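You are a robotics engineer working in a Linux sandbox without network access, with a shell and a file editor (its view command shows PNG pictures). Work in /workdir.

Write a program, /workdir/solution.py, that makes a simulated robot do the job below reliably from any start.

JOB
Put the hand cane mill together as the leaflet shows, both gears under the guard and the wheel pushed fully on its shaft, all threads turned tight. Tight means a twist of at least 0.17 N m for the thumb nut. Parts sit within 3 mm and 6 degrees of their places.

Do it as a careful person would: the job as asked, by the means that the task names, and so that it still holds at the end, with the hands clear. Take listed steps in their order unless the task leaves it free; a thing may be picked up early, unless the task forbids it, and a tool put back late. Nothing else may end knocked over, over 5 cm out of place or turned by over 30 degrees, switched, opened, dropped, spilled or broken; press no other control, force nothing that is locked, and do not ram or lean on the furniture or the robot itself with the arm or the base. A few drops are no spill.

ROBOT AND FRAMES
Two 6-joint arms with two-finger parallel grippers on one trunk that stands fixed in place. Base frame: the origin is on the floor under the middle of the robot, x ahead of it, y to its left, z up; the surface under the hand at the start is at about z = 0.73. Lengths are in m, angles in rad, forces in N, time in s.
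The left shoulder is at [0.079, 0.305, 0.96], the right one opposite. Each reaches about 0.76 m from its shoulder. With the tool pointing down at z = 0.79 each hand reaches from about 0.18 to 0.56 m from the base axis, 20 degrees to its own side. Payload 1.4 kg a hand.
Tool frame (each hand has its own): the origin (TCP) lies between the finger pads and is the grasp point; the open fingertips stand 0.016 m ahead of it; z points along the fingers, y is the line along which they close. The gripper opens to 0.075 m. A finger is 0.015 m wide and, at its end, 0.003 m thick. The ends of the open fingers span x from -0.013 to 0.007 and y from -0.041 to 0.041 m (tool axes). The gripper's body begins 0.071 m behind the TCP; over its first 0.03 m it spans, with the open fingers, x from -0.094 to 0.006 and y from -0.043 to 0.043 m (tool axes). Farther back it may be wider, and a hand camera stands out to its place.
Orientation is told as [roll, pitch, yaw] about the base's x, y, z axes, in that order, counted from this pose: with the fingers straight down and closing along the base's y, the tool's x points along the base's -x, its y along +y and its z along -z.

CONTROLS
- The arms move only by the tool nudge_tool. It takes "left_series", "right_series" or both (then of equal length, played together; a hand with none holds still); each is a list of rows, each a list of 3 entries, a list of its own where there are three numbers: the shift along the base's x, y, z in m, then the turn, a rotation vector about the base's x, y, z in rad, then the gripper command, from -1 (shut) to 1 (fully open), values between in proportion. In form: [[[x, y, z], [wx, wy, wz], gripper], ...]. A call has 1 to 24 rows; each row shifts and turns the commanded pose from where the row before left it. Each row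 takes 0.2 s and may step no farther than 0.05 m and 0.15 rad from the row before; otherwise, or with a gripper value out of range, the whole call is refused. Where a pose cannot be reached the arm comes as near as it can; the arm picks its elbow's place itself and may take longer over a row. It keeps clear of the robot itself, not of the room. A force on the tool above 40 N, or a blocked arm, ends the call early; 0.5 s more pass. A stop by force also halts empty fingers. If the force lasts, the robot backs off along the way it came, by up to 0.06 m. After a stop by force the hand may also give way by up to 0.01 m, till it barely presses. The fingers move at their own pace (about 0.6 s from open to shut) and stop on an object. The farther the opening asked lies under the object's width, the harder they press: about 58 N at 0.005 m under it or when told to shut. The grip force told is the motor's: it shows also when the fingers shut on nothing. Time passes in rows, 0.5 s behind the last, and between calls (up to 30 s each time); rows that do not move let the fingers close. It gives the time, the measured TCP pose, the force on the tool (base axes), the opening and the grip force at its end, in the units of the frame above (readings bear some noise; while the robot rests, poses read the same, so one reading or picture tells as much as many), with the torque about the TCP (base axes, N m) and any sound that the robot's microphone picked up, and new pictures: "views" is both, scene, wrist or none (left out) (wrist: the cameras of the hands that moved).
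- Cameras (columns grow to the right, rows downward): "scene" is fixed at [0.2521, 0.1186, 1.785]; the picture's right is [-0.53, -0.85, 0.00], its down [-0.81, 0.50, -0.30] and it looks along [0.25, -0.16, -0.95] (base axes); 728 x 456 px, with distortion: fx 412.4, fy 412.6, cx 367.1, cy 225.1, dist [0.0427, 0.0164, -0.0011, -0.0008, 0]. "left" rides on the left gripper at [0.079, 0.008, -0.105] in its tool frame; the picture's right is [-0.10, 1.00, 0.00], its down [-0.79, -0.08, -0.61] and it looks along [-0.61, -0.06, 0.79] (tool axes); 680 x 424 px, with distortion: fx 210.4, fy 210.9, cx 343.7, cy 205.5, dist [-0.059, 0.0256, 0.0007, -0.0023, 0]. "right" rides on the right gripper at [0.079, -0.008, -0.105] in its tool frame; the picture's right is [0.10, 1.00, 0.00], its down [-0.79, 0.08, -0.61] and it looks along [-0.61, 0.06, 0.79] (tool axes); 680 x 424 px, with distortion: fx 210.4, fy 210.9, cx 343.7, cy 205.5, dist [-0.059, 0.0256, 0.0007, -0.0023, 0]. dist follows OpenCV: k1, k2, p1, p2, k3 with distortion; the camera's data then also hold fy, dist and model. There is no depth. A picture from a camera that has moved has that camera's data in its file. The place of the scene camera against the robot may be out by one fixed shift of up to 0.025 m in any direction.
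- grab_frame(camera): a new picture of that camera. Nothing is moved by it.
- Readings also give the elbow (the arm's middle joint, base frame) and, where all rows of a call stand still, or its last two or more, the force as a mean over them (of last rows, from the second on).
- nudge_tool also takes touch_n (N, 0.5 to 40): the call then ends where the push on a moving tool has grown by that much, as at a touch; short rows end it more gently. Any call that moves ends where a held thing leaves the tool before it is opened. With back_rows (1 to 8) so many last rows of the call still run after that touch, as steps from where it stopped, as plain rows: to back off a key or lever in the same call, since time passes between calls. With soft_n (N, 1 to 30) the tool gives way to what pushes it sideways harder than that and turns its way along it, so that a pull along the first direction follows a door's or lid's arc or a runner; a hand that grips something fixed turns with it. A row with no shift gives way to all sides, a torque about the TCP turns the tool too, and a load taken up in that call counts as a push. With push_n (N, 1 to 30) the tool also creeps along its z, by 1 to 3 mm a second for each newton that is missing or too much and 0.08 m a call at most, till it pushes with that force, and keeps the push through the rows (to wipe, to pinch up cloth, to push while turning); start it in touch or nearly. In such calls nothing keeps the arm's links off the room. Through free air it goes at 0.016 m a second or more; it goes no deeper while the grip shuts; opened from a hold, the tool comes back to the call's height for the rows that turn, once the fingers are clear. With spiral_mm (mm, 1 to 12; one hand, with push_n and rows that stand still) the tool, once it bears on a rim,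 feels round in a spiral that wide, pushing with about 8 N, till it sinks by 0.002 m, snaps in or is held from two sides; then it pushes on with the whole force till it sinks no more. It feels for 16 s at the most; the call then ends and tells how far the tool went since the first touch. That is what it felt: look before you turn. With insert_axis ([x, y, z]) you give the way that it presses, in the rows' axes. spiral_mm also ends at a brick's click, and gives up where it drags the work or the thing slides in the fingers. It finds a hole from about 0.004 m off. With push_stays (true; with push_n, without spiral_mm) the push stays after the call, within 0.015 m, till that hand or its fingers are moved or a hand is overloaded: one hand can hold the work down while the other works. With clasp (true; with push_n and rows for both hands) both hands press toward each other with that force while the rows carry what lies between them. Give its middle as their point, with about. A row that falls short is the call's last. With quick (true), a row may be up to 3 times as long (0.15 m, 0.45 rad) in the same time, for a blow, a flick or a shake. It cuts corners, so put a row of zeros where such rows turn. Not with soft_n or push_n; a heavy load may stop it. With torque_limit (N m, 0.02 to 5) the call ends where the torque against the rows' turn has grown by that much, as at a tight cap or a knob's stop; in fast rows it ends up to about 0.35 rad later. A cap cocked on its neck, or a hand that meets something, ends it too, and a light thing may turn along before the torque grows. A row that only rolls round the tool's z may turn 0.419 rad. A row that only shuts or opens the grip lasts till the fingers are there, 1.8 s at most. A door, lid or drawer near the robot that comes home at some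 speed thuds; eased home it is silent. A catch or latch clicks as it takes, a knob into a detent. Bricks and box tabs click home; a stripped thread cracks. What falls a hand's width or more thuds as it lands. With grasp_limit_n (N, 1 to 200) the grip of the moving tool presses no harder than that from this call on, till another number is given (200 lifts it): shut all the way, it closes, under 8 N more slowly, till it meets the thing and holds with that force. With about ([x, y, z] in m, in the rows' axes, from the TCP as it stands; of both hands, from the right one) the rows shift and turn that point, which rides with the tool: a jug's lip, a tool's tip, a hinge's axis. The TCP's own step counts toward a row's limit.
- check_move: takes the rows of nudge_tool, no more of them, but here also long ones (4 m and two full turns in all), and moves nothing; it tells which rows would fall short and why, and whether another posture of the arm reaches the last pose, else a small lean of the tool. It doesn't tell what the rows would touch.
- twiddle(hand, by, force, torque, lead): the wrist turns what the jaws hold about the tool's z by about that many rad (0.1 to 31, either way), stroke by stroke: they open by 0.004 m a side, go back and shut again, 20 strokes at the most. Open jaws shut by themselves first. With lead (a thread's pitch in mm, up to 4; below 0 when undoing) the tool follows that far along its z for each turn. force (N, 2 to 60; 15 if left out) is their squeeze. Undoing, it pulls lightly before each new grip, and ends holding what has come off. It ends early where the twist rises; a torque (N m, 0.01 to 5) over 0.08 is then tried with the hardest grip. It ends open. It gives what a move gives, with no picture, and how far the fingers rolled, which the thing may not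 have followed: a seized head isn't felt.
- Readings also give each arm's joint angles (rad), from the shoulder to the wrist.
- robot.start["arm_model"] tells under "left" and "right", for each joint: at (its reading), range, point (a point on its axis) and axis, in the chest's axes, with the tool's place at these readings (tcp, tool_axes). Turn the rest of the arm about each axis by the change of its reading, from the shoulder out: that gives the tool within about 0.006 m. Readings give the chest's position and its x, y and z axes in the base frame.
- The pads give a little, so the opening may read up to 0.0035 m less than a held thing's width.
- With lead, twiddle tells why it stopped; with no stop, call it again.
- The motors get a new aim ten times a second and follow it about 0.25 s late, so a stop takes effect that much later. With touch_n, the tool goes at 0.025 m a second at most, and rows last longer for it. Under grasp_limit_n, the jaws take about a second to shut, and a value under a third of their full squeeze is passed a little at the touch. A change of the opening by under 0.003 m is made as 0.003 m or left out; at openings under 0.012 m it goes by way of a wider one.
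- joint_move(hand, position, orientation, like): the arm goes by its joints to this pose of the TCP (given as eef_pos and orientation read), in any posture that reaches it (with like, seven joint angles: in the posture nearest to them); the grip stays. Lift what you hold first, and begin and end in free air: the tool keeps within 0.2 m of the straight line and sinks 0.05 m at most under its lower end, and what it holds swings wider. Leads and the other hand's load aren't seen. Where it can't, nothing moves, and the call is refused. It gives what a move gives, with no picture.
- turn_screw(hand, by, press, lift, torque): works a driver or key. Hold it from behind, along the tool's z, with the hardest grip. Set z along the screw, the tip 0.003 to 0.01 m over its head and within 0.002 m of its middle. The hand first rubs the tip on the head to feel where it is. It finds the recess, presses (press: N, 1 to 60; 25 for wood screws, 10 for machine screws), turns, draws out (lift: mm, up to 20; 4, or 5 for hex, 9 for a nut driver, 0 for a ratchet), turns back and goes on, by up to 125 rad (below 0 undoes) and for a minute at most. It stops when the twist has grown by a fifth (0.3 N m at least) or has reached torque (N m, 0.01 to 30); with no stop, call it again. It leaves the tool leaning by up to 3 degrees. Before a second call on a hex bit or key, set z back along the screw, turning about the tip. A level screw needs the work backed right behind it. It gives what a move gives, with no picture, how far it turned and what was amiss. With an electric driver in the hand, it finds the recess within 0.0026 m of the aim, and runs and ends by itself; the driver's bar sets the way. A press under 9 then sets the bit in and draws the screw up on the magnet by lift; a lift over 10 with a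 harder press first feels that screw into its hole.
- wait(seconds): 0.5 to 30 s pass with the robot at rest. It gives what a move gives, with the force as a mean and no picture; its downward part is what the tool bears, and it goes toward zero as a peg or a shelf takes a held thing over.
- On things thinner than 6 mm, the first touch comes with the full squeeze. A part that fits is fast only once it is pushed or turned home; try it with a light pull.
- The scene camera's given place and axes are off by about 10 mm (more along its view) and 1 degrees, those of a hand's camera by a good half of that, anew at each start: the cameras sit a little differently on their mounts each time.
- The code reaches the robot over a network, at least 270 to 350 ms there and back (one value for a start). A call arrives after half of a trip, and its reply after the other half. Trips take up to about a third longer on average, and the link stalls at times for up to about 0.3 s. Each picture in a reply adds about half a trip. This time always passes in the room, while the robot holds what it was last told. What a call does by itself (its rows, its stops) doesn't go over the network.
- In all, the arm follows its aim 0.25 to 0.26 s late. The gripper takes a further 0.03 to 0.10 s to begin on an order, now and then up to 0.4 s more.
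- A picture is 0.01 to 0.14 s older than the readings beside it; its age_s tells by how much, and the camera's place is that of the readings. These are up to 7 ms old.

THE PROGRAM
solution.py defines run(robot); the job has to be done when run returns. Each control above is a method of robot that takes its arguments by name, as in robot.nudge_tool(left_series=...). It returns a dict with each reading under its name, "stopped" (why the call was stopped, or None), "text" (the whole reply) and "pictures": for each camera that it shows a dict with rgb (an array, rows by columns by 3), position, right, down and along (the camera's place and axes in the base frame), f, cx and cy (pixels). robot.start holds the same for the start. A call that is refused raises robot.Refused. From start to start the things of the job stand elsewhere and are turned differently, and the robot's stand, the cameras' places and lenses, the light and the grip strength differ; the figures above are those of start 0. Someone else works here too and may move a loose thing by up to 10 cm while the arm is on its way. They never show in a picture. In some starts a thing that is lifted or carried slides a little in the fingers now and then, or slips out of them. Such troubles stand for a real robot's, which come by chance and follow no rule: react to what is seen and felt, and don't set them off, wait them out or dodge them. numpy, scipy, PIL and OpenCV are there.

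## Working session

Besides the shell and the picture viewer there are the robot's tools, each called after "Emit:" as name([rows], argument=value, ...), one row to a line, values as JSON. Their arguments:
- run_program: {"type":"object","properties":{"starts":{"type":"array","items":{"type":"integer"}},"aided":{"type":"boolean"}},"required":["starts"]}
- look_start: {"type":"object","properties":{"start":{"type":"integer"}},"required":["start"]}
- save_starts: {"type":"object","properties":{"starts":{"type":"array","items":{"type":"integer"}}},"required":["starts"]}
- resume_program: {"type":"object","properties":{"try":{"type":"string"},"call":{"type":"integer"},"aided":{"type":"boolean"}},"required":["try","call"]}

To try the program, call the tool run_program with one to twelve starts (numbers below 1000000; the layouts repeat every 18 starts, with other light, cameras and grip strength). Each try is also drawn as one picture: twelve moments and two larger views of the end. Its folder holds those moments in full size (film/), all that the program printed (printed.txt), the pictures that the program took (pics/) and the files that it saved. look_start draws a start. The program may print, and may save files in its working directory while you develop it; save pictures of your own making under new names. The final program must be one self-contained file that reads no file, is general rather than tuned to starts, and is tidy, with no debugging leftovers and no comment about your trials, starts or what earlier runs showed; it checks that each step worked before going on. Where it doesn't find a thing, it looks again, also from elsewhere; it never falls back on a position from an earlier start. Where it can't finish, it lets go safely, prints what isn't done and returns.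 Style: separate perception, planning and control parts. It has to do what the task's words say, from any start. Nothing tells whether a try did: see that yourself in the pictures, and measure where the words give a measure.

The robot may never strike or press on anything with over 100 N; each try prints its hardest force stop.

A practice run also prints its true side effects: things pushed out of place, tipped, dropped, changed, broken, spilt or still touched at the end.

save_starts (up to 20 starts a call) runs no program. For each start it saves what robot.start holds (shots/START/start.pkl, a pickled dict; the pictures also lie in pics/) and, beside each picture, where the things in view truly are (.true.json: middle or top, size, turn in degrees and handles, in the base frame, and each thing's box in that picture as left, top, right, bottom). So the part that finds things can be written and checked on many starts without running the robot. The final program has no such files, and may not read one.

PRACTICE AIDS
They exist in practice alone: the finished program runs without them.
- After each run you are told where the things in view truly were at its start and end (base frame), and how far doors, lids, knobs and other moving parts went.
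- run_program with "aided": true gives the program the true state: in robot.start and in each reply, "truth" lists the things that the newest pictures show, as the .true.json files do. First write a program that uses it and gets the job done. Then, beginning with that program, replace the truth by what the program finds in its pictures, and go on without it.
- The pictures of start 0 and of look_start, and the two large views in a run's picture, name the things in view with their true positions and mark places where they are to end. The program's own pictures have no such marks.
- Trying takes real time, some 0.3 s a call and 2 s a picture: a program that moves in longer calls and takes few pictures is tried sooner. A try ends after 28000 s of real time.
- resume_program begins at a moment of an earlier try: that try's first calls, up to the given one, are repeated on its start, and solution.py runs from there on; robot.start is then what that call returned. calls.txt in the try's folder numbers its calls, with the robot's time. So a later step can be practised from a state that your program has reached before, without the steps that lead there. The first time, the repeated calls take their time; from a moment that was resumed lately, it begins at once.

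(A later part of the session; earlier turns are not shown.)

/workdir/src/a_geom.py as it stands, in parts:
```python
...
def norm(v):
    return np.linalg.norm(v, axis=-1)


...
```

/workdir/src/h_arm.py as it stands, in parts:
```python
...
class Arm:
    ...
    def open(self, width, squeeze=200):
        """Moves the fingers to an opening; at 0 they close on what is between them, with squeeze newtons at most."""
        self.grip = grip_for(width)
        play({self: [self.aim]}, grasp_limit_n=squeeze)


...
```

Emit:
run_program(starts=[100,104,111,116,121,127,132,137,143], aided=false)

```text
start 100: the program ran to its end; ended at 2783 s after 1462 calls; force stops 0; side effects: none; picture: runs/037_start100/film.png
truly, at the start (base frame, m): cane mill frame middle [0.497, 0.124, 0.809], turned -12.0 degrees; juice pan middle [0.689, 0.529, 0.746], turned -88.0 degrees; half bearing middle [0.507, 0.326, 0.748], turned -76.0 degrees; double bearing middle [0.501, 0.421, 0.759], turned -88.0 degrees; half bearing middle [0.498, 0.486, 0.748], turned -88.0 degrees; half bearing middle [0.485, -0.063, 0.748], turned -92.0 degrees; double bearing middle [0.483, -0.128, 0.759], turned -92.0 degrees; half bearing middle [0.481, -0.193, 0.748], turned -92.0 degrees; short roller middle [0.576, 0.505, 0.767], turned -178.0 degrees; long roller middle [0.561, -0.158, 0.767], turned 178.0 degrees; gear guard middle [0.71, 0.394, 0.808], turned -88.0 degrees; mill top plate middle [0.672, -0.254, 0.747], turned -2.0 degrees; hand wheel middle [0.681, -0.111, 0.765], turned 58.0 degrees; feed chute middle [0.67, 0.207, 0.743], turned -24.0 degrees; thumb nut middle [0.495, 0.551, 0.749], turned -88.0 degrees; thumb nut middle [0.479, -0.258, 0.749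], turned -92.0 degrees
truly, at the end (base frame, m): cane mill frame middle [0.347, 0.092, 0.809], turned -41.0 degrees; juice pan middle [0.346, 0.093, 0.756], turned -42.0 degrees; double bearing middle [0.307, 0.127, 0.819], turned -41.0 degrees; double bearing middle [0.387, 0.057, 0.819], turned -41.0 degrees; half bearing middle [0.387, 0.058, 0.854], turned -41.0 degrees; short roller middle [0.342, 0.097, 0.796], turned -131.0 degrees; long roller middle [0.353, 0.088, 0.842], turned -131.0 degrees; gear guard middle [0.289, 0.142, 0.818], turned -41.0 degrees; mill top plate middle [0.347, 0.091, 0.878], turned 139.0 degrees; hand wheel middle [0.42, 0.03, 0.841], turned 49.0 degrees; feed chute middle [0.307, 0.046, 0.785], turned -41.0 degrees; thumb nut middle [0.291, 0.109, 0.888], turned 5.0 degrees; thumb nut middle [0.403, 0.075, 0.888], turned -165.0 degrees; first mill tray middle [0.612, 0.461, 0.749], turned -88.0 degrees; scrap tray middle [0.038, -0.723, 0.731], turned -88.0 degrees
The mill is put together.

start 104: the program ran to its end; ended at 2940 s after 1527 calls; force stops 0; side effects: none; picture: runs/037_start104/film.png
truly, at the start (base frame, m): cane mill frame middle [0.503, 0.186, 0.809], turned 8.0 degrees; juice pan middle [0.685, 0.544, 0.746], turned -89.0 degrees; half bearing middle [0.557, 0.351, 0.748], turned 73.0 degrees; double bearing middle [0.493, 0.442, 0.759], turned -89.0 degrees; half bearing middle [0.493, 0.507, 0.748], turned -89.0 degrees; half bearing middle [0.492, -0.04, 0.748], turned -90.0 degrees; double bearing middle [0.492, -0.105, 0.759], turned -90.0 degrees; half bearing middle [0.492, -0.17, 0.748], turned -90.0 degrees; short roller middle [0.571, 0.524, 0.767], turned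 -179.0 degrees; long roller middle [0.571, -0.133, 0.767], turned 180.0 degrees; gear guard middle [0.702, 0.408, 0.808], turned -89.0 degrees; mill top plate middle [0.685, -0.225, 0.747], turned 0.0 degrees; hand wheel middle [0.69, -0.082, 0.765], turned 60.0 degrees; feed chute middle [0.689, 0.317, 0.749], turned 61.0 degrees; thumb nut middle [0.492, 0.572, 0.749], turned -89.0 degrees; thumb nut middle [0.492, -0.235, 0.749], turned -90.0 degrees
truly, at the end (base frame, m): cane mill frame middle [0.344, 0.09, 0.809], turned -41.0 degrees; juice pan middle [0.342, 0.091, 0.756], turned -41.0 degrees; half bearing middle [0.304, 0.125, 0.784], turned -41.0 degrees; double bearing middle [0.304, 0.126, 0.819], turned -41.0 degrees; half bearing middle [0.304, 0.125, 0.854], turned -41.0 degrees; double bearing middle [0.384, 0.055, 0.819], turned -41.0 degrees; short roller middle [0.339, 0.095, 0.796], turned -131.0 degrees; long roller middle [0.349, 0.086, 0.842], turned 49.0 degrees; gear guard middle [0.286, 0.141, 0.818], turned -41.0 degrees; mill top plate middle [0.344, 0.091, 0.878], turned 139.0 degrees; hand wheel middle [0.416, 0.026, 0.842], turned -131.0 degrees; feed chute middle [0.304, 0.044, 0.785], turned -41.0 degrees; thumb nut middle [0.288, 0.107, 0.888], turned 180.0 degrees; thumb nut middle [0.4, 0.073, 0.888], turned -167.0 degrees; first mill tray middle [0.606, 0.478, 0.749], turned -89.0 degrees; scrap tray middle [0.038, -0.673, 0.731], turned -88.0 degrees
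The mill is put together.

start 111: the program ran to its end; ended at 2794 s after 1408 calls; force stops 0; side effects: none; picture: runs/037_start111/film.png
truly, at the start (base frame, m): cane mill frame middle [0.525, 0.016, 0.809], turned 70.0 degrees; juice pan middle [0.685, 0.405, 0.746], turned -90.0 degrees; half bearing middle [0.509, 0.172, 0.742], turned -93.0 degrees; double bearing middle [0.492, 0.305, 0.759], turned -90.0 degrees; half bearing middle [0.492, 0.37, 0.748], turned -90.0 degrees; half bearing middle [0.47, -0.202, 0.748], turned -86.0 degrees; double bearing middle [0.474, -0.266, 0.759], turned -86.0 degrees; half bearing middle [0.479, -0.331, 0.748], turned -86.0 degrees; short roller middle [0.571, 0.386, 0.767], turned 180.0 degrees; long roller middle [0.555, -0.288, 0.767], turned -176.0 degrees; gear guard middle [0.7, 0.268, 0.808], turned -90.0 degrees; mill top plate middle [0.676, -0.372, 0.747], turned 4.0 degrees; hand wheel middle [0.67, -0.229, 0.765], turned 64.0 degrees; feed chute middle [0.658, 0.207, 0.752], turned 105.0 degrees; thumb nut middle [0.492, 0.435, 0.749], turned -90.0 degrees; thumb nut middle [0.484, -0.396, 0.749], turned -86.0 degrees
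truly, at the end (base frame, m): cane mill frame middle [0.35, -0.047, 0.809], turned -41.0 degrees; juice pan middle [0.349, -0.046, 0.756], turned 139.0 degrees; half bearing middle [0.31, -0.013, 0.784], turned -40.0 degrees; half bearing middle [0.39, -0.082, 0.784], turned -40.0 degrees; double bearing middle [0.391, -0.082, 0.819], turned -41.0 degrees; half bearing middle [0.39, -0.081, 0.854], turned -40.0 degrees; short roller middle [0.345, -0.043, 0.796], turned -130.0 degrees; long roller middle [0.355, -0.051, 0.842], turned -130.0 degrees; gear guard middle [0.292, 0.003, 0.818], turned -40.0 degrees; mill top plate middle [0.35, -0.047, 0.878], turned -40.0 degrees; hand wheel middle [0.423, -0.109, 0.842], turned 50.0 degrees; feed chute middle [0.31, -0.093, 0.785], turned -41.0 degrees; thumb nut middle [0.294, -0.031, 0.888], turned -91.0 degrees; thumb nut middle [0.406, -0.064, 0.888], turned 148.0 degrees; first mill tray middle [0.605, 0.34, 0.749], turned -90.0 degrees; second mill tray middle [0.59, -0.293, 0.749], turned -86.0 degrees
Trying again: the juice pan is not where it was.
The mill is put together.

start 116: the program ran to its end; ended at 2576 s after 1323 calls; force stops 0; side effects: none; picture: runs/037_start116/film.png
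truly, at the start (base frame, m): cane mill frame middle [0.591, -0.054, 0.809], turned -23.0 degrees; juice pan middle [0.67, 0.37, 0.746], turned -78.0 degrees; half bearing middle [0.488, 0.094, 0.742], turned -83.0 degrees; double bearing middle [0.501, 0.232, 0.759], turned -78.0 degrees; half bearing middle [0.488, 0.295, 0.748], turned -78.0 degrees; half bearing middle [0.483, -0.248, 0.748], turned -89.0 degrees; double bearing middle [0.484, -0.313, 0.759], turned -89.0 degrees; half bearing middle [0.485, -0.378, 0.748], turned -89.0 degrees; short roller middle [0.562, 0.327, 0.767], turned -168.0 degrees; long roller middle [0.563, -0.339, 0.767], turned -179.0 degrees; gear guard middle [0.712, 0.24, 0.808], turned -78.0 degrees; mill top plate middle [0.679, -0.43, 0.747], turned 1.0 degrees; hand wheel middle [0.681, -0.287, 0.765], turned 61.0 degrees; feed chute middle [0.639, 0.156, 0.751], turned 70.0 degrees; thumb nut middle [0.474, 0.359, 0.749], turned -78.0 degrees; thumb nut middle [0.486, -0.443, 0.749], turned -89.0 degrees
truly, at the end (base frame, m): cane mill frame middle [0.343, -0.045, 0.809], turned -41.0 degrees; juice pan middle [0.341, -0.045, 0.756], turned 139.0 degrees; half bearing middle [0.383, -0.079, 0.784], turned -41.0 degrees; half bearing middle [0.383, -0.079, 0.854], turned -41.0 degrees; short roller middle [0.337, -0.04, 0.796], turned -131.0 degrees; long roller middle [0.348, -0.048, 0.842], turned -131.0 degrees; gear guard middle [0.285, 0.006, 0.818], turned -41.0 degrees; mill top plate middle [0.342, -0.044, 0.878], turned -41.0 degrees; hand wheel middle [0.415, -0.107, 0.842], turned 49.0 degrees; feed chute middle [0.303, -0.09, 0.785], turned -41.0 degrees; thumb nut middle [0.287, -0.028, 0.888], turned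 -31.0 degrees; thumb nut middle [0.398, -0.061, 0.888], turned 134.0 degrees; tea cup middle [0.48, 0.708, 0.771], turned 176.0 degrees; second mill tray middle [0.597, -0.346, 0.749], turned -89.0 degrees; tea cup middle [0.428, 0.76, 0.771], turned 145.0 degrees; first mill tray middle [0.605, 0.29, 0.749], turned -78.0 degrees
Trying again: the half bearing is not where it was.
The mill is put together.

start 121: the program ran to its end; ended at 2830 s after 1444 calls; force stops 0; side effects: none; picture: runs/037_start121/film.png
truly, at the start (base frame, m): cane mill frame middle [0.503, 0.094, 0.809], turned 75.0 degrees; juice pan middle [0.685, 0.505, 0.746], turned -90.0 degrees; half bearing middle [0.559, 0.255, 0.742], turned -147.0 degrees; double bearing middle [0.492, 0.405, 0.759], turned -90.0 degrees; half bearing middle [0.492, 0.47, 0.748], turned -90.0 degrees; half bearing middle [0.481, -0.09, 0.748], turned -92.0 degrees; double bearing middle [0.479, -0.155, 0.759], turned -92.0 degrees; half bearing middle [0.477, -0.22, 0.748], turned -92.0 degrees; short roller middle [0.571, 0.486, 0.767], turned 180.0 degrees; long roller middle [0.557, -0.185, 0.767], turned 178.0 degrees; gear guard middle [0.7, 0.368, 0.808], turned -90.0 degrees; mill top plate middle [0.668, -0.281, 0.747], turned -2.0 degrees; hand wheel middle [0.677, -0.138, 0.765], turned 58.0 degrees; feed chute middle [0.705, 0.281, 0.749], turned 75.0 degrees; thumb nut middle [0.492, 0.535, 0.749], turned -90.0 degrees; thumb nut middle [0.475, -0.285, 0.749], turned -92.0 degrees
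truly, at the end (base frame, m): cane mill frame middle [0.347, 0.091, 0.809], turned -41.0 degrees; juice pan middle [0.346, 0.093, 0.756], turned -41.0 degrees; half bearing middle [0.307, 0.126, 0.854], turned -41.0 degrees; short roller middle [0.342, 0.096, 0.796], turned -131.0 degrees; long roller middle [0.352, 0.087, 0.842], turned 49.0 degrees; gear guard middle [0.289, 0.141, 0.818], turned -41.0 degrees; mill top plate middle [0.347, 0.09, 0.878], turned 138.0 degrees; hand wheel middle [0.42, 0.028, 0.841], turned 49.0 degrees; feed chute middle [0.306, 0.045, 0.785], turned -41.0 degrees; thumb nut middle [0.291, 0.108, 0.888], turned 169.0 degrees; thumb nut middle [0.402, 0.074, 0.888], turned -3.0 degrees; first mill tray middle [0.605, 0.44, 0.749], turned -90.0 degrees; scrap tray middle [0.038, -0.723, 0.731], turned -88.0 degrees
Trying again: a move ended early (stopped in row 6 (left hand): the held thing left the tool; the commanded pose is now the measured one).
Trying again: the feed chute is not where it was.
The mill is put together.

start 127: the program ran to its end; ended at 2550 s after 1318 calls; force stops 0; side effects: none; picture: runs/037_start127/film.png
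truly, at the start (base frame, m): cane mill frame middle [0.559, 0.022, 0.809], turned -63.0 degrees; juice pan middle [0.623, 0.415, 0.746], turned -87.0 degrees; half bearing middle [0.441, 0.239, 0.748], turned -87.0 degrees; double bearing middle [0.437, 0.304, 0.759], turned -87.0 degrees; half bearing middle [0.433, 0.369, 0.748], turned -87.0 degrees; half bearing middle [0.432, -0.196, 0.748], turned -91.0 degrees; double bearing middle [0.43, -0.261, 0.759], turned -91.0 degrees; half bearing middle [0.429, -0.326, 0.748], turned -91.0 degrees; short roller middle [0.511, 0.389, 0.767], turned -177.0 degrees; long roller middle [0.509, -0.29, 0.767], turned 179.0 degrees; gear guard middle [0.647, 0.28, 0.808], turned -87.0 degrees; mill top plate middle [0.621, -0.385, 0.747], turned -1.0 degrees; hand wheel middle [0.629, -0.242, 0.765], turned 59.0 degrees; feed chute middle [0.524, 0.246, 0.775], turned -87.0 degrees; thumb nut middle [0.429, 0.434, 0.749], turned -87.0 degrees; thumb nut middle [0.428, -0.391, 0.749], turned -91.0 degrees
truly, at the end (base frame, m): cane mill frame middle [0.344, 0.09, 0.809], turned -41.0 degrees; juice pan middle [0.342, 0.09, 0.756], turned 138.0 degrees; half bearing middle [0.304, 0.125, 0.784], turned 139.0 degrees; double bearing middle [0.304, 0.125, 0.819], turned 139.0 degrees; half bearing middle [0.304, 0.125, 0.854], turned -41.0 degrees; double bearing middle [0.384, 0.055, 0.819], turned -41.0 degrees; short roller middle [0.339, 0.094, 0.796], turned -131.0 degrees; gear guard middle [0.287, 0.141, 0.818], turned -41.0 degrees; mill top plate middle [0.343, 0.089, 0.878], turned 139.0 degrees; hand wheel middle [0.416, 0.027, 0.842], turned 49.0 degrees; feed chute middle [0.304, 0.044, 0.785], turned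 -41.0 degrees; thumb nut middle [0.289, 0.107, 0.888], turned 44.0 degrees; thumb nut middle [0.4, 0.072, 0.888], turned -127.0 degrees; first mill tray middle [0.548, 0.346, 0.749], turned -87.0 degrees; second mill tray middle [0.543, -0.298, 0.749], turned -91.0 degrees
The mill is put together.

start 132: the program ran to its end; ended at 3059 s after 1538 calls; force stops 0; side effects: none; picture: runs/037_start132/film.png
truly, at the start (base frame, m): cane mill frame middle [0.502, -0.082, 0.809], turned 107.0 degrees; juice pan middle [0.672, 0.314, 0.746], turned -96.0 degrees; half bearing middle [0.566, 0.072, 0.742], turned -82.0 degrees; double bearing middle [0.471, 0.233, 0.759], turned -96.0 degrees; half bearing middle [0.477, 0.297, 0.748], turned -96.0 degrees; half bearing middle [0.465, -0.311, 0.748], turned -84.0 degrees; double bearing middle [0.472, -0.375, 0.759], turned -84.0 degrees; half bearing middle [0.479, -0.44, 0.748], turned -84.0 degrees; short roller middle [0.557, 0.306, 0.767], turned 174.0 degrees; long roller middle [0.553, -0.394, 0.767], turned -174.0 degrees; gear guard middle [0.674, 0.177, 0.808], turned -96.0 degrees; mill top plate middle [0.677, -0.474, 0.747], turned 6.0 degrees; hand wheel middle [0.666, -0.331, 0.765], turned 66.0 degrees; feed chute middle [0.729, -0.019, 0.743], turned -60.0 degrees; thumb nut middle [0.483, 0.362, 0.749], turned -96.0 degrees; thumb nut middle [0.486, -0.505, 0.749], turned -84.0 degrees
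truly, at the end (base frame, m): cane mill frame middle [0.348, -0.043, 0.809], turned -41.0 degrees; juice pan middle [0.349, -0.044, 0.756], turned -42.0 degrees; half bearing middle [0.388, -0.077, 0.784], turned -41.0 degrees; half bearing middle [0.388, -0.077, 0.854], turned -40.0 degrees; short roller middle [0.343, -0.039, 0.796], turned -130.0 degrees; long roller middle [0.353, -0.047, 0.842], turned -130.0 degrees; gear guard middle [0.29, 0.008, 0.818], turned -41.0 degrees; mill top plate middle [0.348, -0.043, 0.878], turned -40.0 degrees; hand wheel middle [0.421, -0.105, 0.842], turned 51.0 degrees; feed chute middle [0.308, -0.089, 0.785], turned -41.0 degrees; thumb nut middle [0.292, -0.026, 0.888], turned 179.0 degrees; thumb nut middle [0.404, -0.059, 0.888], turned -60.0 degrees; tea cup middle [0.48, 0.658, 0.771], turned 176.0 degrees; tea cup middle [0.428, 0.71, 0.771], turned 145.0 degrees; second mill tray middle [0.588, -0.398, 0.749], turned -84.0 degrees; tea tray middle [0.48, 0.71, 0.752], turned 180.0 degrees
Trying again: a move ended early (out of reach).
Trying again: the left arm finds no free way.
Trying again: a move ended early (out of reach).
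The mill is put together.

start 137: the program ran to its end; ended at 2904 s after 1527 calls; force stops 0; side effects: none; picture: runs/037_start137/film.png
truly, at the start (base frame, m): cane mill frame middle [0.489, 0.087, 0.809], turned 117.0 degrees; juice pan middle [0.688, 0.455, 0.746], turned -89.0 degrees; half bearing middle [0.519, 0.283, 0.748], turned 9.0 degrees; double bearing middle [0.498, 0.351, 0.759], turned -89.0 degrees; half bearing middle [0.496, 0.416, 0.748], turned -89.0 degrees; half bearing middle [0.479, -0.129, 0.748], turned -91.0 degrees; double bearing middle [0.478, -0.194, 0.759], turned -91.0 degrees; half bearing middle [0.477, -0.259, 0.748], turned -91.0 degrees; short roller middle [0.575, 0.433, 0.767], turned -179.0 degrees; long roller middle [0.557, -0.223, 0.767], turned 179.0 degrees; gear guard middle [0.707, 0.319, 0.808], turned -89.0 degrees; mill top plate middle [0.669, -0.317, 0.747], turned -1.0 degrees; hand wheel middle [0.677, -0.174, 0.765], turned 59.0 degrees; feed chute middle [0.671, 0.211, 0.749], turned 62.0 degrees; thumb nut middle [0.495, 0.481, 0.749], turned -89.0 degrees; thumb nut middle [0.476, -0.324, 0.749], turned -91.0 degrees
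truly, at the end (base frame, m): cane mill frame middle [0.346, 0.089, 0.809], turned -41.0 degrees; juice pan middle [0.346, 0.09, 0.756], turned -41.0 degrees; half bearing middle [0.306, 0.124, 0.784], turned 139.0 degrees; double bearing middle [0.306, 0.125, 0.819], turned -41.0 degrees; half bearing middle [0.306, 0.124, 0.854], turned -41.0 degrees; half bearing middle [0.386, 0.055, 0.784], turned -41.0 degrees; double bearing middle [0.386, 0.055, 0.819], turned -41.0 degrees; short roller middle [0.341, 0.094, 0.796], turned -131.0 degrees; long roller middle [0.351, 0.086, 0.842], turned 50.0 degrees; gear guard middle [0.288, 0.14, 0.818], turned -41.0 degrees; mill top plate middle [0.345, 0.089, 0.878], turned 139.0 degrees; hand wheel middle [0.419, 0.027, 0.842], turned 49.0 degrees; feed chute middle [0.306, 0.043, 0.785], turned -41.0 degrees; thumb nut middle [0.29, 0.106, 0.888], turned 158.0 degrees; thumb nut middle [0.402, 0.073, 0.888], turned 132.0 degrees; first mill tray middle [0.61, 0.388, 0.749], turned -89.0 degrees
Trying again: a move ended early (stopped in row 5 (left hand): the held thing left the tool; the commanded pose is now the measured one).
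Trying again: the fingers met something on their way to the juice pan.
The mill is put together.

start 143: the program ran to its end; ended at 2760 s after 1456 calls; force stops 0; side effects: none; picture: runs/037_start143/film.png
truly, at the start (base frame, m): cane mill frame middle [0.513, 0.048, 0.809], turned 179.0 degrees; juice pan middle [0.685, 0.407, 0.746], turned -88.0 degrees; half bearing middle [0.499, 0.234, 0.748], turned -88.0 degrees; double bearing middle [0.496, 0.299, 0.759], turned -88.0 degrees; half bearing middle [0.494, 0.364, 0.748], turned -88.0 degrees; half bearing middle [0.48, -0.18, 0.748], turned -90.0 degrees; double bearing middle [0.479, -0.245, 0.759], turned -90.0 degrees; half bearing middle [0.479, -0.31, 0.748], turned -90.0 degrees; short roller middle [0.572, 0.383, 0.767], turned -178.0 degrees; long roller middle [0.558, -0.273, 0.767], turned 180.0 degrees; gear guard middle [0.706, 0.272, 0.808], turned -88.0 degrees; mill top plate middle [0.671, -0.366, 0.747], turned 0.0 degrees; hand wheel middle [0.677, -0.223, 0.765], turned 60.0 degrees; feed chute middle [0.661, 0.164, 0.743], turned -11.0 degrees; thumb nut middle [0.491, 0.429, 0.749], turned -88.0 degrees; thumb nut middle [0.478, -0.375, 0.749], turned -90.0 degrees
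truly, at the end (base frame, m): cane mill frame middle [0.348, 0.091, 0.809], turned -41.0 degrees; juice pan middle [0.348, 0.091, 0.756], turned 138.0 degrees; half bearing middle [0.308, 0.127, 0.854], turned -41.0 degrees; gear guard middle [0.29, 0.142, 0.818], turned -41.0 degrees; mill top plate middle [0.349, 0.091, 0.878], turned 139.0 degrees; hand wheel middle [0.42, 0.029, 0.842], turned 49.0 degrees; feed chute middle [0.308, 0.045, 0.785], turned -41.0 degrees; thumb nut middle [0.292, 0.108, 0.888], turned 2.0 degrees; thumb nut middle [0.403, 0.075, 0.888], turned -122.0 degrees; second mill tray middle [0.592, -0.281, 0.749], turned -90.0 degrees; first mill tray middle [0.608, 0.339, 0.749], turned -88.0 degrees; tea cup middle [0.48, 0.758, 0.771], turned 176.0 degrees
The mill is put together.
```

```bash
cd /workdir; cp solution.py old/solution_037.py; cp -r src old/src_037; ls runs/037_start132; cat runs/037_start132/printed.txt | cut -c1-300; head -5 runs/037_start132/calls.txt; grep -n -i "reach\|stopped" runs/037_start132/calls.txt | cut -c1-260 | head -20; ls runs/037_start132/pics | tail -4; ls runs/037_start132/film
```

```text
calls.txt
film
film.png
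pics
printed.txt
solution.py
Trying again: a move ended early (out of reach).
Trying again: the left arm finds no free way.
Trying again: a move ended early (out of reach).
The mill is put together.
1 10.1 s nudge_tool
2 14.2 s nudge_tool
3 14.7 s grab_frame
4 21.7 s nudge_tool
5 23.4 s nudge_tool
971_right.json
971_right.png
992_right.json
992_right.png
00_0s.png
01_64s.png
02_172s.png
03_283s.png
04_445s.png
05_804s.png
06_992s.png
07_1357s.png
08_1673s.png
09_2064s.png
10_2820s.png
11_3059s.png
```

View /workdir/runs/037_start132/film.png

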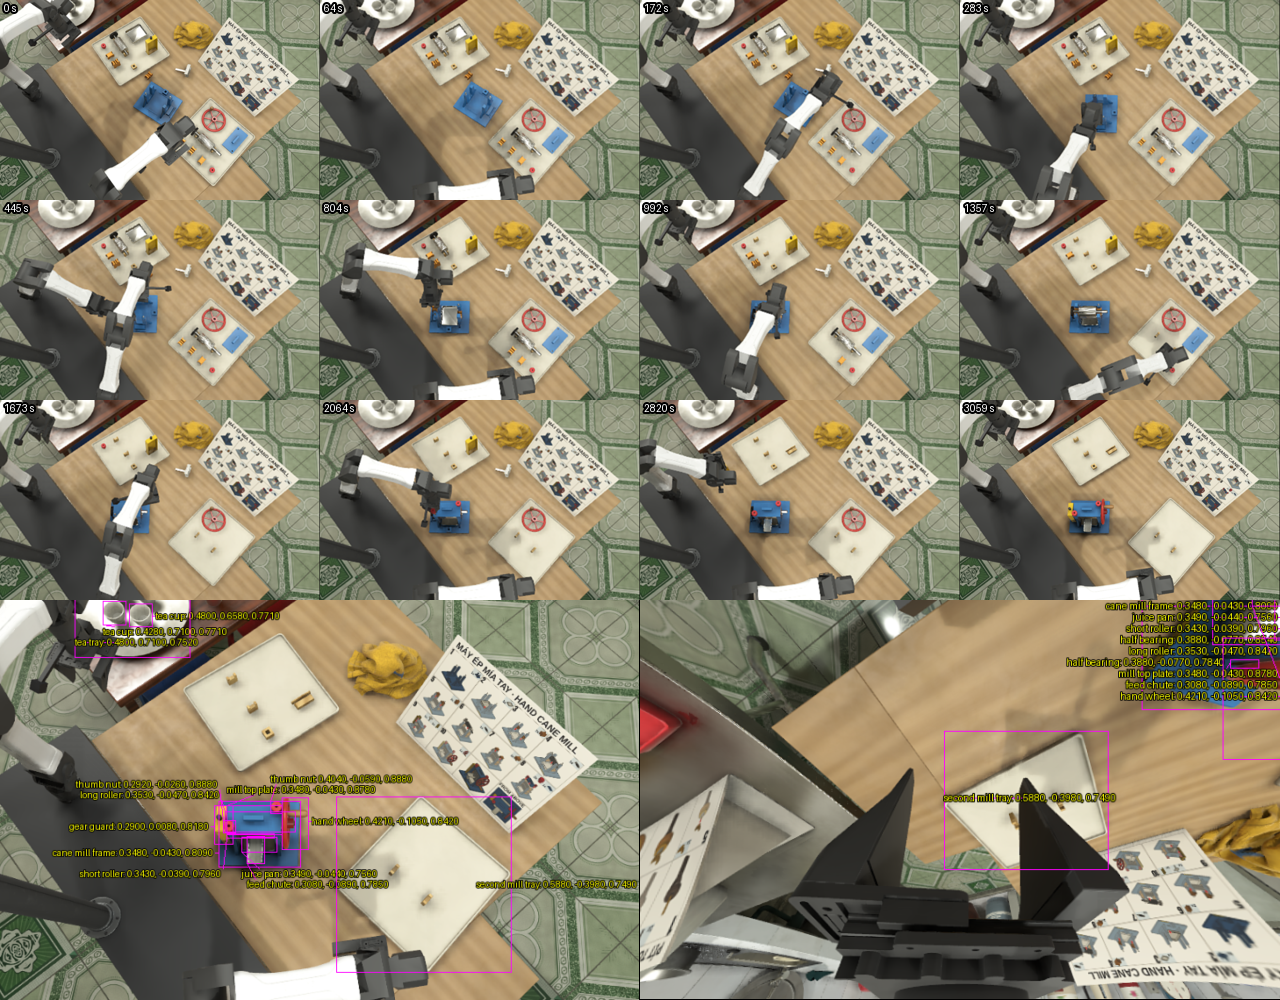

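```bash
cd /workdir; mkdir -p tmp; cat > tmp/ends037.txt <<'EOF'
100: cane mill frame middle [0.347, 0.092, 0.809], turned -41.0 degrees; juice pan middle [0.346, 0.093, 0.756], turned -42.0 degrees; double bearing middle [0.307, 0.127, 0.819], turned -41.0 degrees; double bearing middle [0.387, 0.057, 0.819], turned -41.0 degrees; half bearing middle [0.387, 0.058, 0.854], turned -41.0 degrees; short roller middle [0.342, 0.097, 0.796], turned -131.0 degrees; long roller middle [0.353, 0.088, 0.842], turned -131.0 degrees; gear guard middle [0.289, 0.142, 0.818], turned -41.0 degrees; mill top plate middle [0.347, 0.091, 0.878], turned 139.0 degrees; hand wheel middle [0.42, 0.03, 0.841], turned 49.0 degrees; feed chute middle [0.307, 0.046, 0.785], turned -41.0 degrees; thumb nut middle [0.291, 0.109, 0.888], turned 5.0 degrees; thumb nut middle [0.403, 0.075, 0.888], turned -165.0 degrees
104: cane mill frame middle [0.344, 0.09, 0.809], turned -41.0 degrees; juice pan middle [0.342, 0.091, 0.756], turned -41.0 degrees; half bearing middle [0.304, 0.125, 0.784], turned -41.0 degrees; double bearing middle [0.304, 0.126, 0.819], turned -41.0 degrees; half bearing middle [0.304, 0.125, 0.854], turned -41.0 degrees; double bearing middle [0.384, 0.055, 0.819], turned -41.0 degrees; short roller middle [0.339, 0.095, 0.796], turned -131.0 degrees; long roller middle [0.349, 0.086, 0.842], turned 49.0 degrees; gear guard middle [0.286, 0.141, 0.818], turned -41.0 degrees; mill top plate middle [0.344, 0.091, 0.878], turned 139.0 degrees; hand wheel middle [0.416, 0.026, 0.842], turned -131.0 degrees; feed chute middle [0.304, 0.044, 0.785], turned -41.0 degrees; thumb nut middle [0.288, 0.107, 0.888], turned 180.0 degrees; thumb nut middle [0.4, 0.073, 0.888], turned -167.0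 degrees
111: cane mill frame middle [0.35, -0.047, 0.809], turned -41.0 degrees; juice pan middle [0.349, -0.046, 0.756], turned 139.0 degrees; half bearing middle [0.31, -0.013, 0.784], turned -40.0 degrees; half bearing middle [0.39, -0.082, 0.784], turned -40.0 degrees; double bearing middle [0.391, -0.082, 0.819], turned -41.0 degrees; half bearing middle [0.39, -0.081, 0.854], turned -40.0 degrees; short roller middle [0.345, -0.043, 0.796], turned -130.0 degrees; long roller middle [0.355, -0.051, 0.842], turned -130.0 degrees; gear guard middle [0.292, 0.003, 0.818], turned -40.0 degrees; mill top plate middle [0.35, -0.047, 0.878], turned -40.0 degrees; hand wheel middle [0.423, -0.109, 0.842], turned 50.0 degrees; feed chute middle [0.31, -0.093, 0.785], turned -41.0 degrees; thumb nut middle [0.294, -0.031, 0.888], turned -91.0 degrees; thumb nut middle [0.406, -0.064, 0.888], turned 148.0 degrees
116: cane mill frame middle [0.343, -0.045, 0.809], turned -41.0 degrees; juice pan middle [0.341, -0.045, 0.756], turned 139.0 degrees; half bearing middle [0.383, -0.079, 0.784], turned -41.0 degrees; half bearing middle [0.383, -0.079, 0.854], turned -41.0 degrees; short roller middle [0.337, -0.04, 0.796], turned -131.0 degrees; long roller middle [0.348, -0.048, 0.842], turned -131.0 degrees; gear guard middle [0.285, 0.006, 0.818], turned -41.0 degrees; mill top plate middle [0.342, -0.044, 0.878], turned -41.0 degrees; hand wheel middle [0.415, -0.107, 0.842], turned 49.0 degrees; feed chute middle [0.303, -0.09, 0.785], turned -41.0 degrees; thumb nut middle [0.287, -0.028, 0.888], turned -31.0 degrees; thumb nut middle [0.398, -0.061, 0.888], turned 134.0 degrees
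121: cane mill frame middle [0.347, 0.091, 0.809], turned -41.0 degrees; juice pan middle [0.346, 0.093, 0.756], turned -41.0 degrees; half bearing middle [0.307, 0.126, 0.854], turned -41.0 degrees; short roller middle [0.342, 0.096, 0.796], turned -131.0 degrees; long roller middle [0.352, 0.087, 0.842], turned 49.0 degrees; gear guard middle [0.289, 0.141, 0.818], turned -41.0 degrees; mill top plate middle [0.347, 0.09, 0.878], turned 138.0 degrees; hand wheel middle [0.42, 0.028, 0.841], turned 49.0 degrees; feed chute middle [0.306, 0.045, 0.785], turned -41.0 degrees; thumb nut middle [0.291, 0.108, 0.888], turned 169.0 degrees; thumb nut middle [0.402, 0.074, 0.888], turned -3.0 degrees
127: cane mill frame middle [0.344, 0.09, 0.809], turned -41.0 degrees; juice pan middle [0.342, 0.09, 0.756], turned 138.0 degrees; half bearing middle [0.304, 0.125, 0.784], turned 139.0 degrees; double bearing middle [0.304, 0.125, 0.819], turned 139.0 degrees; half bearing middle [0.304, 0.125, 0.854], turned -41.0 degrees; double bearing middle [0.384, 0.055, 0.819], turned -41.0 degrees; short roller middle [0.339, 0.094, 0.796], turned -131.0 degrees; gear guard middle [0.287, 0.141, 0.818], turned -41.0 degrees; mill top plate middle [0.343, 0.089, 0.878], turned 139.0 degrees; hand wheel middle [0.416, 0.027, 0.842], turned 49.0 degrees; feed chute middle [0.304, 0.044, 0.785], turned -41.0 degrees; thumb nut middle [0.289, 0.107, 0.888], turned 44.0 degrees; thumb nut middle [0.4, 0.072, 0.888], turned -127.0 degrees
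132: cane mill frame middle [0.348, -0.043, 0.809], turned -41.0 degrees; juice pan middle [0.349, -0.044, 0.756], turned -42.0 degrees; half bearing middle [0.388, -0.077, 0.784], turned -41.0 degrees; half bearing middle [0.388, -0.077, 0.854], turned -40.0 degrees; short roller middle [0.343, -0.039, 0.796], turned -130.0 degrees; long roller middle [0.353, -0.047, 0.842], turned -130.0 degrees; gear guard middle [0.29, 0.008, 0.818], turned -41.0 degrees; mill top plate middle [0.348, -0.043, 0.878], turned -40.0 degrees; hand wheel middle [0.421, -0.105, 0.842], turned 51.0 degrees; feed chute middle [0.308, -0.089, 0.785], turned -41.0 degrees; thumb nut middle [0.292, -0.026, 0.888], turned 179.0 degrees; thumb nut middle [0.404, -0.059, 0.888], turned -60.0 degrees
137: cane mill frame middle [0.346, 0.089, 0.809], turned -41.0 degrees; juice pan middle [0.346, 0.09, 0.756], turned -41.0 degrees; half bearing middle [0.306, 0.124, 0.784], turned 139.0 degrees; double bearing middle [0.306, 0.125, 0.819], turned -41.0 degrees; half bearing middle [0.306, 0.124, 0.854], turned -41.0 degrees; half bearing middle [0.386, 0.055, 0.784], turned -41.0 degrees; double bearing middle [0.386, 0.055, 0.819], turned -41.0 degrees; short roller middle [0.341, 0.094, 0.796], turned -131.0 degrees; long roller middle [0.351, 0.086, 0.842], turned 50.0 degrees; gear guard middle [0.288, 0.14, 0.818], turned -41.0 degrees; mill top plate middle [0.345, 0.089, 0.878], turned 139.0 degrees; hand wheel middle [0.419, 0.027, 0.842], turned 49.0 degrees; feed chute middle [0.306, 0.043, 0.785], turned -41.0 degrees; thumb nut middle [0.29, 0.106, 0.888], turned 158.0 degrees; thumb nut middle [0.402, 0.073, 0.888], turned 132.0 degrees
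143: cane mill frame middle [0.348, 0.091, 0.809], turned -41.0 degrees; juice pan middle [0.348, 0.091, 0.756], turned 138.0 degrees; half bearing middle [0.308, 0.127, 0.854], turned -41.0 degrees; gear guard middle [0.29, 0.142, 0.818], turned -41.0 degrees; mill top plate middle [0.349, 0.091, 0.878], turned 139.0 degrees; hand wheel middle [0.42, 0.029, 0.842], turned 49.0 degrees; feed chute middle [0.308, 0.045, 0.785], turned -41.0 degrees; thumb nut middle [0.292, 0.108, 0.888], turned 2.0 degrees; thumb nut middle [0.403, 0.075, 0.888], turned -122.0 degrees
EOF
cat > dev/judge.py <<'EOF'
import sys,re,numpy as np
PL={'juice pan':[(0,0,756)],'half bearing':[(s*53.1,0,z) for s in(1,-1) for z in(784,854)],'double bearing':[(53.1,0,819),(-53.1,0,819)],'short roller':[(-6.3,0,796)],'long roller':[(6.5,0,842)],'gear guard':[(-77,0,818)],'mill top plate':[(0,0,878)],'hand wheel':[(96,0,842)],'feed chute':[(0,-61,785)],'thumb nut':[(53.1,24,888),(-53.1,-24,888)]}
for l in open(sys.argv[1]):
    s,l=l.split(':',1);T=[(n.strip(),np.array(eval(c))*1e3,float(y)) for n,c,y in re.findall(r'([a-z ]+) middle (\[[^]]*\]), turned (\S+)',l)]
    _,c0,y0=T[0];a=np.radians(y0);R=np.array([[np.cos(a),np.sin(a),0],[-np.sin(a),np.cos(a),0],[0,0,1]]);o=[]
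    for n,c,y in T[1:]:
        if n not in PL: continue
        p=R@(c-[*c0[:2],0]);d=min((p-q for q in np.array(PL[n],float)),key=np.linalg.norm)
        o.append((np.linalg.norm(d),n,d.round(1),0 if 'nut' in n else abs((y-y0+45)%90-45)))
    w=max(o,key=lambda x:x[0]);print(s,len(o),'parts listed; worst %.1f mm'%w[0],w[1],w[2],'worst turn',max(x[3] for x in o),'wheel',[x[2] for x in o if 'wheel' in x[1]][0])
EOF
python dev/judge.py tmp/ends037.txt; grep -n "out of reach" -B8 -A8 src/h_arm.py | sed -n 1,90p
```

```text
100 12 parts listed; worst 1.5 mm hand wheel [-0.2  1.1 -1. ] worst turn 1.0 wheel [-0.2  1.1 -1. ]
104 13 parts listed; worst 2.2 mm juice pan [-2.2 -0.6  0. ] worst turn 0.0 wheel [ 0.3 -1.1  0. ]
111 13 parts listed; worst 1.4 mm juice pan [-1.4  0.1  0. ] worst turn 1.0 wheel [-0.2  1.1  0. ]
116 11 parts listed; worst 2.0 mm juice pan [-1.5 -1.3  0. ] worst turn 0.0 wheel [-1.   0.4  0. ]
121 10 parts listed; worst 2.2 mm juice pan [-2.1  0.9  0. ] worst turn 1.0 wheel [ 0.4  0.3 -1. ]
127 12 parts listed; worst 2.0 mm juice pan [-1.5 -1.3  0. ] worst turn 1.0 wheel [-0.3 -0.3  0. ]
132 11 parts listed; worst 1.4 mm juice pan [ 1.4 -0.1  0. ] worst turn 2.0 wheel [-0.2  1.1  0. ]
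137 14 parts listed; worst 1.3 mm long roller [-0.8  1.   0. ] worst turn 1.0 wheel [-0.2  1.1  0. ]
143 8 parts listed; worst 1.2 mm half bearing [-0.7  0.9  0. ] worst turn 1.0 wheel [-1.   0.4  0. ]
21-    for i in range(0, len(aims[first]), 24):
22-        series = {}
23-        for arm, rows in aims.items():
24-            poses = arm.chain.tool(np.array([arm.aim] + list(rows[i:i + 24])))
25-            series[arm.side + '_series'] = [[(B[:3, 3] - A[:3, 3]).tolist(), rotvec(B[:3, :3] @ A[:3, :3].T).tolist(),
26-                                             arm.grip] for A, B in zip(poses, poses[1:])]
27-            arm.aim = rows[i:i + 24][-1]
28-        reply = first.call('nudge_tool', **series, **options)
29:        if reply['stopped'] or 'now the measured' in reply['text'] or 'out of reach' in reply['text']:
30-            for arm in aims:
31-                if 'left the tool' in (reply['stopped'] or ''):
32-                    arm.dropped, arm.tool.load = True, 0.0
33-                else:
34-                    arm.blocked = bool(reply['stopped'])
35-                    arm.knocks += arm.blocked
36-                arm.restart()
37-            if first.blocked and first.knocks == 6:
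38-                raise Halt(f'the {first.side} arm keeps running into things')
39:            raise Trouble(f'a move ended early ({reply["stopped"] or "out of reach"})')
40-
41-
42-class Arm:
43-    """Drives one soft arm to true poses. Its aim leads them by what it gives under its load and by a learnt trim."""
44-    STIFFNESS = np.array([450, 450, 450, 14, 14, 14.0])
45-    MOST_TRIM = np.array([2, 2.5, 3.5, 4, 4, 4]) * DEG
46-
47-    def __init__(self, robot, world, side):
```

```bash
cd /workdir; ls runs/037_start132/pics/*.png | wc -l; ls runs/037_start132/pics/*.png | xargs -n1 basename | sort -n | tr '\n' ' ' | cut -c1-2500; echo; awk '{t=$2; if (t-p>9) print $0, t-p; p=t}' runs/037_start132/calls.txt | head -60 | tr '\n' ';'
```

```text
284
000_left.png 000_right.png 000_scene.png 004_right.png 008_right.png 011_right.png 015_left.png 017_left.png 020_left.png 023_left.png 026_left.png 032_right.png 036_right.png 039_right.png 043_scene.png 045_left.png 048_left.png 052_left.png 055_left.png 057_left.png 060_left.png 062_left.png 065_left.png 067_left.png 070_left.png 075_right.png 082_right.png 089_right.png 091_right.png 099_left.png 103_left.png 106_left.png 124_left.png 127_right.png 133_left.png 138_left.png 140_left.png 160_left.png 163_left.png 165_left.png 174_left.png 182_left.png 186_left.png 188_left.png 196_right.png 199_right.png 201_right.png 219_right.png 222_left.png 227_left.png 230_left.png 232_left.png 239_left.png 241_left.png 252_left.png 255_left.png 259_left.png 261_left.png 267_left.png 269_left.png 272_left.png 278_left.png 287_left.png 293_left.png 295_left.png 298_scene.png 300_left.png 302_left.png 303_left.png 305_left.png 312_left.png 314_left.png 320_left.png 322_left.png 324_left.png 326_left.png 328_left.png 330_left.png 332_left.png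 338_right.png 342_right.png 344_right.png 351_right.png 354_right.png 362_right.png 378_right.png 382_right.png 387_right.png 392_left.png 394_left.png 396_left.png 401_left.png 404_left.png 414_left.png 429_left.png 433_left.png 437_left.png 440_left.png 442_left.png 444_left.png 449_left.png 452_left.png 460_left.png 465_left.png 470_left.png 475_left.png 482_left.png 488_left.png 492_right.png 496_right.png 498_right.png 504_right.png 506_right.png 515_right.png 517_right.png 549_right.png 552_left.png 557_right.png 571_right.png 575_right.png 581_left.png 585_left.png 587_left.png 592_left.png 594_left.png 601_left.png 606_left.png 638_left.png 641_right.png 647_left.png 653_left.png 658_left.png 672_left.png 677_left.png 682_right.png 684_right.png 686_right.png 692_right.png 695_right.png 702_right.png 707_right.png 714_right.png 718_right.png 721_right.png 723_right.png 726_right.png 731_right.png 733_right.png 740_right.png 744_right.png 749_right.png 753_right.png 757_left.png 761_left.png 763_left.png 769_left.png 771_left.png 778_left.png 783_left.png 787_left.png 792_right.png 795_right.png 797_right.png 803_right.png 807_right.png 813_right.png 818_right.png 823_right.png 830_right.png 834_right.png 837_right.png 841_right.png 843_right.png 848_right.png 851_right.png 859_right.png 864_right.png 868_right.png 873_right.png 877_right.png 883_right.png 892_right.png 903_right.png 913_right.png 923_right.png 931_right.pn

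1 10.1 s nudge_tool 10.1;57 186.4 s nudge_tool 12.1;123 337.7 s nudge_tool 12.7;124 349.5 s nudge_tool 11.8;143 394.4 s nudge_tool 9.4;
```

```bash
cd /workdir; cat > tmp/m132.py <<'EOF'
import cv2,numpy as np,glob,os
d='/workdir/runs/037_start132/pics/'
names=['219_right','222_left','227_left','232_left','241_left','252_left','255_left','261_left','269_left','272_left','278_left','287_left','293_left','295_left','298_scene','300_left','303_left','312_left','320_left','332_left']
ims=[]
for n in names:
    im=cv2.imread(d+n+'.png')
    if 'scene' not in n: im=im[::-1,::-1].copy()
    im=cv2.resize(im,(400,250),interpolation=cv2.INTER_AREA);cv2.putText(im,n,(4,16),0,.55,(0,255,255),2);ims.append(im)
cv2.imwrite('/workdir/tmp/a.png',np.vstack([np.hstack(ims[i:i+4]) for i in range(0,20,4)]))
EOF
python tmp/m132.py; sed -n 215,335p runs/037_start132/calls.txt | awk '{printf "%s:%s%s ",$1,$2,($4=="grab_frame"?"G":"")}'; sed -n 42,230p src/h_arm.py
```

```text
215:534.7 216:539.0 217:539.6G 218:542.3 219:544.2 220:546.1 221:546.5G 222:549.2 223:549.6G 224:552.3 225:553.5 226:555.6 227:557.7 228:558.0G 229:563.2 230:563.6G 231:566.5 232:568.4 233:568.7G 234:571.4 235:573.3 236:575.2 237:577.1 238:579.0 239:579.3G 240:582.1 241:584.0 242:585.9 243:587.7 244:589.6 245:591.5 246:593.0 247:593.4G 248:595.6 249:597.1 250:599.4 251:603.4 252:604.9 253:605.2G 254:611.5 255:612.0G 256:616.4 257:616.7G 258:621.6 259:622.0G 260:626.3 261:626.6G 262:627.7G 263:631.6 264:631.9G 265:634.7 266:637.2 267:639.1 268:641.0 269:642.9 270:644.7 271:645.1G 272:647.7 273:648.0G 274:650.1 275:651.9 276:653.8 277:655.9 278:656.3G 279:659.2 280:659.6G 281:661.8 282:662.1G 283:664.2 284:664.6G 285:666.5 286:666.9G 287:669.0 288:669.4G 289:672.7 290:673.1G 291:679.6 292:680.9 293:682.4 294:686.3 295:686.7G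 296:689.1 297:691.0 298:693.0 299:693.3G 300:695.4 301:695.8G 302:698.2 303:700.1 304:702.0 305:703.3 306:705.6 307:707.6 308:708.0G 309:712.0 310:713.3 311:713.7G 312:716.3 313:718.2 314:720.9 315:722.8 316:724.7 317:726.6 318:726.9G 319:728.8 320:730.2 321:731.7 322:733.2 323:734.7 324:736.2 325:737.7 326:739.2 327:740.7 328:742.1 329:743.6 330:745.1 331:746.6 332:747.8 333:749.1 334:749.4G 335:751.4 class Arm:
    """Drives one soft arm to true poses. Its aim leads them by what it gives under its load and by a learnt trim."""
    STIFFNESS = np.array([450, 450, 450, 14, 14, 14.0])
    MOST_TRIM = np.array([2, 2.5, 3.5, 4, 4, 4]) * DEG

    def __init__(self, robot, world, side):
        self.robot, self.world, self.side = robot, world, side
        self.tool = world.tools[side]
        self.chain = self.tool.chain
        self.reply, self.grip, self.held_width, self.leeway = robot.start, 1.0, 0.0, np.zeros(3)
        self.dropped, self.blocked, self.knocks = False, False, 0
        self.restart()

    @property
    def load(self):
        return self.world.load_of(self.tool)

    @property
    def force(self):
        return np.array(self.reply[self.side + '_ft_force'])

    @property
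    def pressure(self):
        """The force on the tool that its load's weight does not account for."""
        return norm(self.force + 9.81 * self.tool.load * Z)

    @property
    def pressing(self):
        """Whether the tool bears on something, beyond what friction may feign."""
        return self.pressure > 10

    @property
    def emptied(self):
        """Whether the load has slipped out of the fingers."""
        if not self.load:
            return False
        least = min(self.held_width / 2, MM) if self.load.lost else self.held_width / 2
        return self.dropped or self.tool.opening < least

    def restart(self):
        """Goes on from where the arm is, after the robot itself has moved or stopped it."""
        self.trim = np.zeros(6)
        self.aim = self.aim_for(self.tool.posture)

    def call(self, control, **arguments):
        try:
            self.reply = getattr(self.robot, control)(**arguments)
        except self.robot.Refused as refusal:
            self.restart()
            raise Trouble(f'the robot refused: {refusal}')
        self.world.follow(self.reply)
        return self.reply

    def aim_for(self, posture):
        self.goal = q = self.tool.reading_for(posture)
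        torque = self.chain.gravity(q, self.tool.load) - self.chain.gravity(q, 0) if self.tool.load else 0
        return q - torque / self.STIFFNESS + self.trim

    def timing(self, path, pace):
        """When, in rows of at most pace metres, each posture of a path is reached."""
        poses = self.chain.tool(path)
        turn = norm((poses[1:, :3, :3] - poses[:-1, :3, :3]).reshape(-1, 9)) / 2 ** 0.5
        length = np.maximum(norm(np.diff(poses[:, :3, 3], axis=0)) / pace, turn / min(0.13, 8 * pace))
        return np.r_[0, np.cumsum(length + 1e-9)]

    @staticmethod
    def rows(path, time):
        """The path, cut into rows that begin and end gently."""
        share = np.ones(int(time[-1]) + (3 if time[-1] > 1.5 else 1))
        share[[0, -1]] = 0.35
        return list(np.array([np.interp(np.cumsum(share) / share.sum() * time[-1], time, q) for q in path.T]).T)

    def move(self, stretches, pace, **options):
        """Moves through stretches of true postures, slowing down between them."""
        aims = [self.aim]
        for stretch in stretches:
            path = aims[-1:] + [self.aim_for(q) for q in stretch]
            path = np.vstack(path[:1] + [posture_line(a, b, 0.02)[1:] for a, b in zip(path, path[1:])])
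            aims += self.rows(path, self.timing(path, pace))
        play({self: aims[1:] + aims[-1:]}, **options)

    def postures(self, poses):
        postures = self.chain.solve(np.array(poses))
        least = np.minimum(self.chain.room(self.tool.posture) - 2 * DEG, 1 * DEG)
        if (self.chain.room(postures) < least).any() or abs(np.diff(postures, axis=0)).max(initial=0) > 0.7:
            raise Trouble(f'the {self.side} arm cannot reach there')
        return postures

    def glide(self, poses, pace=0.012, **options):
        """Moves the tool along straight lines through the poses."""
        path = []
        for A, B in zip([self.tool.pose] + list(poses), poses):
            step = step_between(A, B)
            count = int(max(norm(step[:3]) / 0.015, norm(step[3:]) / 0.08)) + 1
            path += [blend(A, B, k / count) for k in range(1, count + 1)]
        self.move([self.postures(path)], pace, **options)

    def travel(self, T):
        """Goes to a tool pose by a way that is clear of everything known."""
        goal, body = self.chain.solve(T), self.load
        load = apply(body.local, body.kind.shape.skin(8)) if body else np.zeros((0, 3))
        path = self.chain.room(goal).min() > 0 and find_path(
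            self.chain, free_space(self.world, self.tool), self.tool.posture, goal, self.tool.opening, load)
        if not path:
            raise Trouble(f'the {self.side} arm finds no free way')
        self.trim = np.zeros(6)
        self.move([[q] for q in path[1:]], 0.03)
        if norm(self.lag()) > 4.5 * MM and self.pressure < 6:
            self.restart()
            self.move([[goal]], 0.03)
        self.check_lag((4.5 if self.pressing else 22) * MM)

    def park(self):
        if norm(self.tool.posture - self.tool.home) > 0.15:
            self.travel(self.chain.tool(self.tool.home))

    def lag(self):
        """The shift by which the tool has fallen short of its last goal."""
        goal, now = self.chain.tool(np.array([self.goal, self.tool.q]))
        return goal[:3, 3] - now[:3, 3]

    def check_lag(self, most=22 * MM):
        """After a move through free air the arm has to be near its goal."""
        twist = norm(step_between(*self.chain.tool(np.array([self.goal, self.tool.q])))[3:])
        if norm(self.lag()) > most or twist > 6 * DEG:
            self.blocked = True
            raise Trouble(f'the {self.side} arm has not got where it was sent')

    def learn(self, gain):
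        """Trims the aim by a share of what the last move, made through free air, has fallen short."""
        self.check_lag()
        self.trim = np.clip(self.trim + gain * (self.goal - self.tool.q), -self.MOST_TRIM, self.MOST_TRIM)
        self.goal = self.goal + gain * (self.tool.q - self.goal)

    def miss(self, T, point=(0, 0, 0)):
        """How far a point of the tool is from where it would be at T, with a little added for the turn."""
        return norm(apply(T, point) - apply(self.tool.pose, point)) + 0.03 * norm(step_between(T, self.tool.pose)[3:])

    def settle(self, T, back, tolerance, point=(0, 0, 0), tries=4):
        """Comes to a pose in free air. Each try ends with the same short approach, so friction acts alike in each."""
        self.leeway = np.zeros(3)
        for _ in range(tries):
            if self.miss(T, point) < tolerance:
                break
            self.move([[q] for q in self.postures([shifted(T, d * MM * back) for d in (5, 3, 1, 0)])], 0.008)
            if self.pressing:
                return self.check_lag(4.5 * MM)
            self.learn(0.9 if self.miss(T, point) > 2 * MM else 0.6)

    def advance(self, start, direction, distance, step, firmness):
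        """Goes along a line from start, in steps, till it is held back by firmness; gives how far it got.

        It gives way to a push from the side, as the soft arm would else wedge what it holds against a wall.
        """
        for gone in np.linspace(0, distance, int(np.ceil(distance / step)) + 1)[1:]:
            for _ in range(4):
                self.glide([shifted(start, gone * direction + self.leeway)], pace=0.005)
                push = self.force - self.force @ direction * direction
                self.leeway = self.leeway + 1.5 * MM * ramp(norm(push), 2.5, 10) * unit(push)
                held_back = self.lag() @ direction > firmness or norm(self.force) > 24
                if not held_back or norm(push) < 4.5:
                    break
            if held_back:
                break
        return (self.tool.pose - start)[:3, 3] @ direction

    def back_out(self, direction, distance):
        """Draws the tool back gently. Tells whether it has come free."""
        self.trim = np.zeros(6)
        self.relax()
        return self.advance(self.tool.pose, direction, max(distance, MM), 6 * MM, 9 * MM) > distance - 9 * MM

    def relax(self):
        """Stops pressing on whatever the tool touches."""
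        self.leeway = np.zeros(3)
        self.move([[self.tool.posture]], 0.01)

    def open(self, width, squeeze=200):
        """Moves the fingers to an opening; at 0 they close on what is between them, with squeeze newtons at most."""
        self.grip = grip_for(width)
        play({self: [self.aim]}, grasp_limit_n=squeeze)


def glide_together(arms, grasps, way, pace=0.01):
    """Moves a thing that both hands hold, at the grasps, through a way of close poses."""
    paths = [np.array([arm.aim] + [arm.aim_for(q) for q in arm.postures(way @ grasp)])
             for arm, grasp in zip(arms, grasps)]
    time = np.r_[0, np.cumsum(np.max([np.diff(arm.timing(path, pace)) for arm, path in zip(arms, paths)], axis=0))]
    play({arm: arm.rows(path, time) for arm, path in zip(arms, paths)})
```

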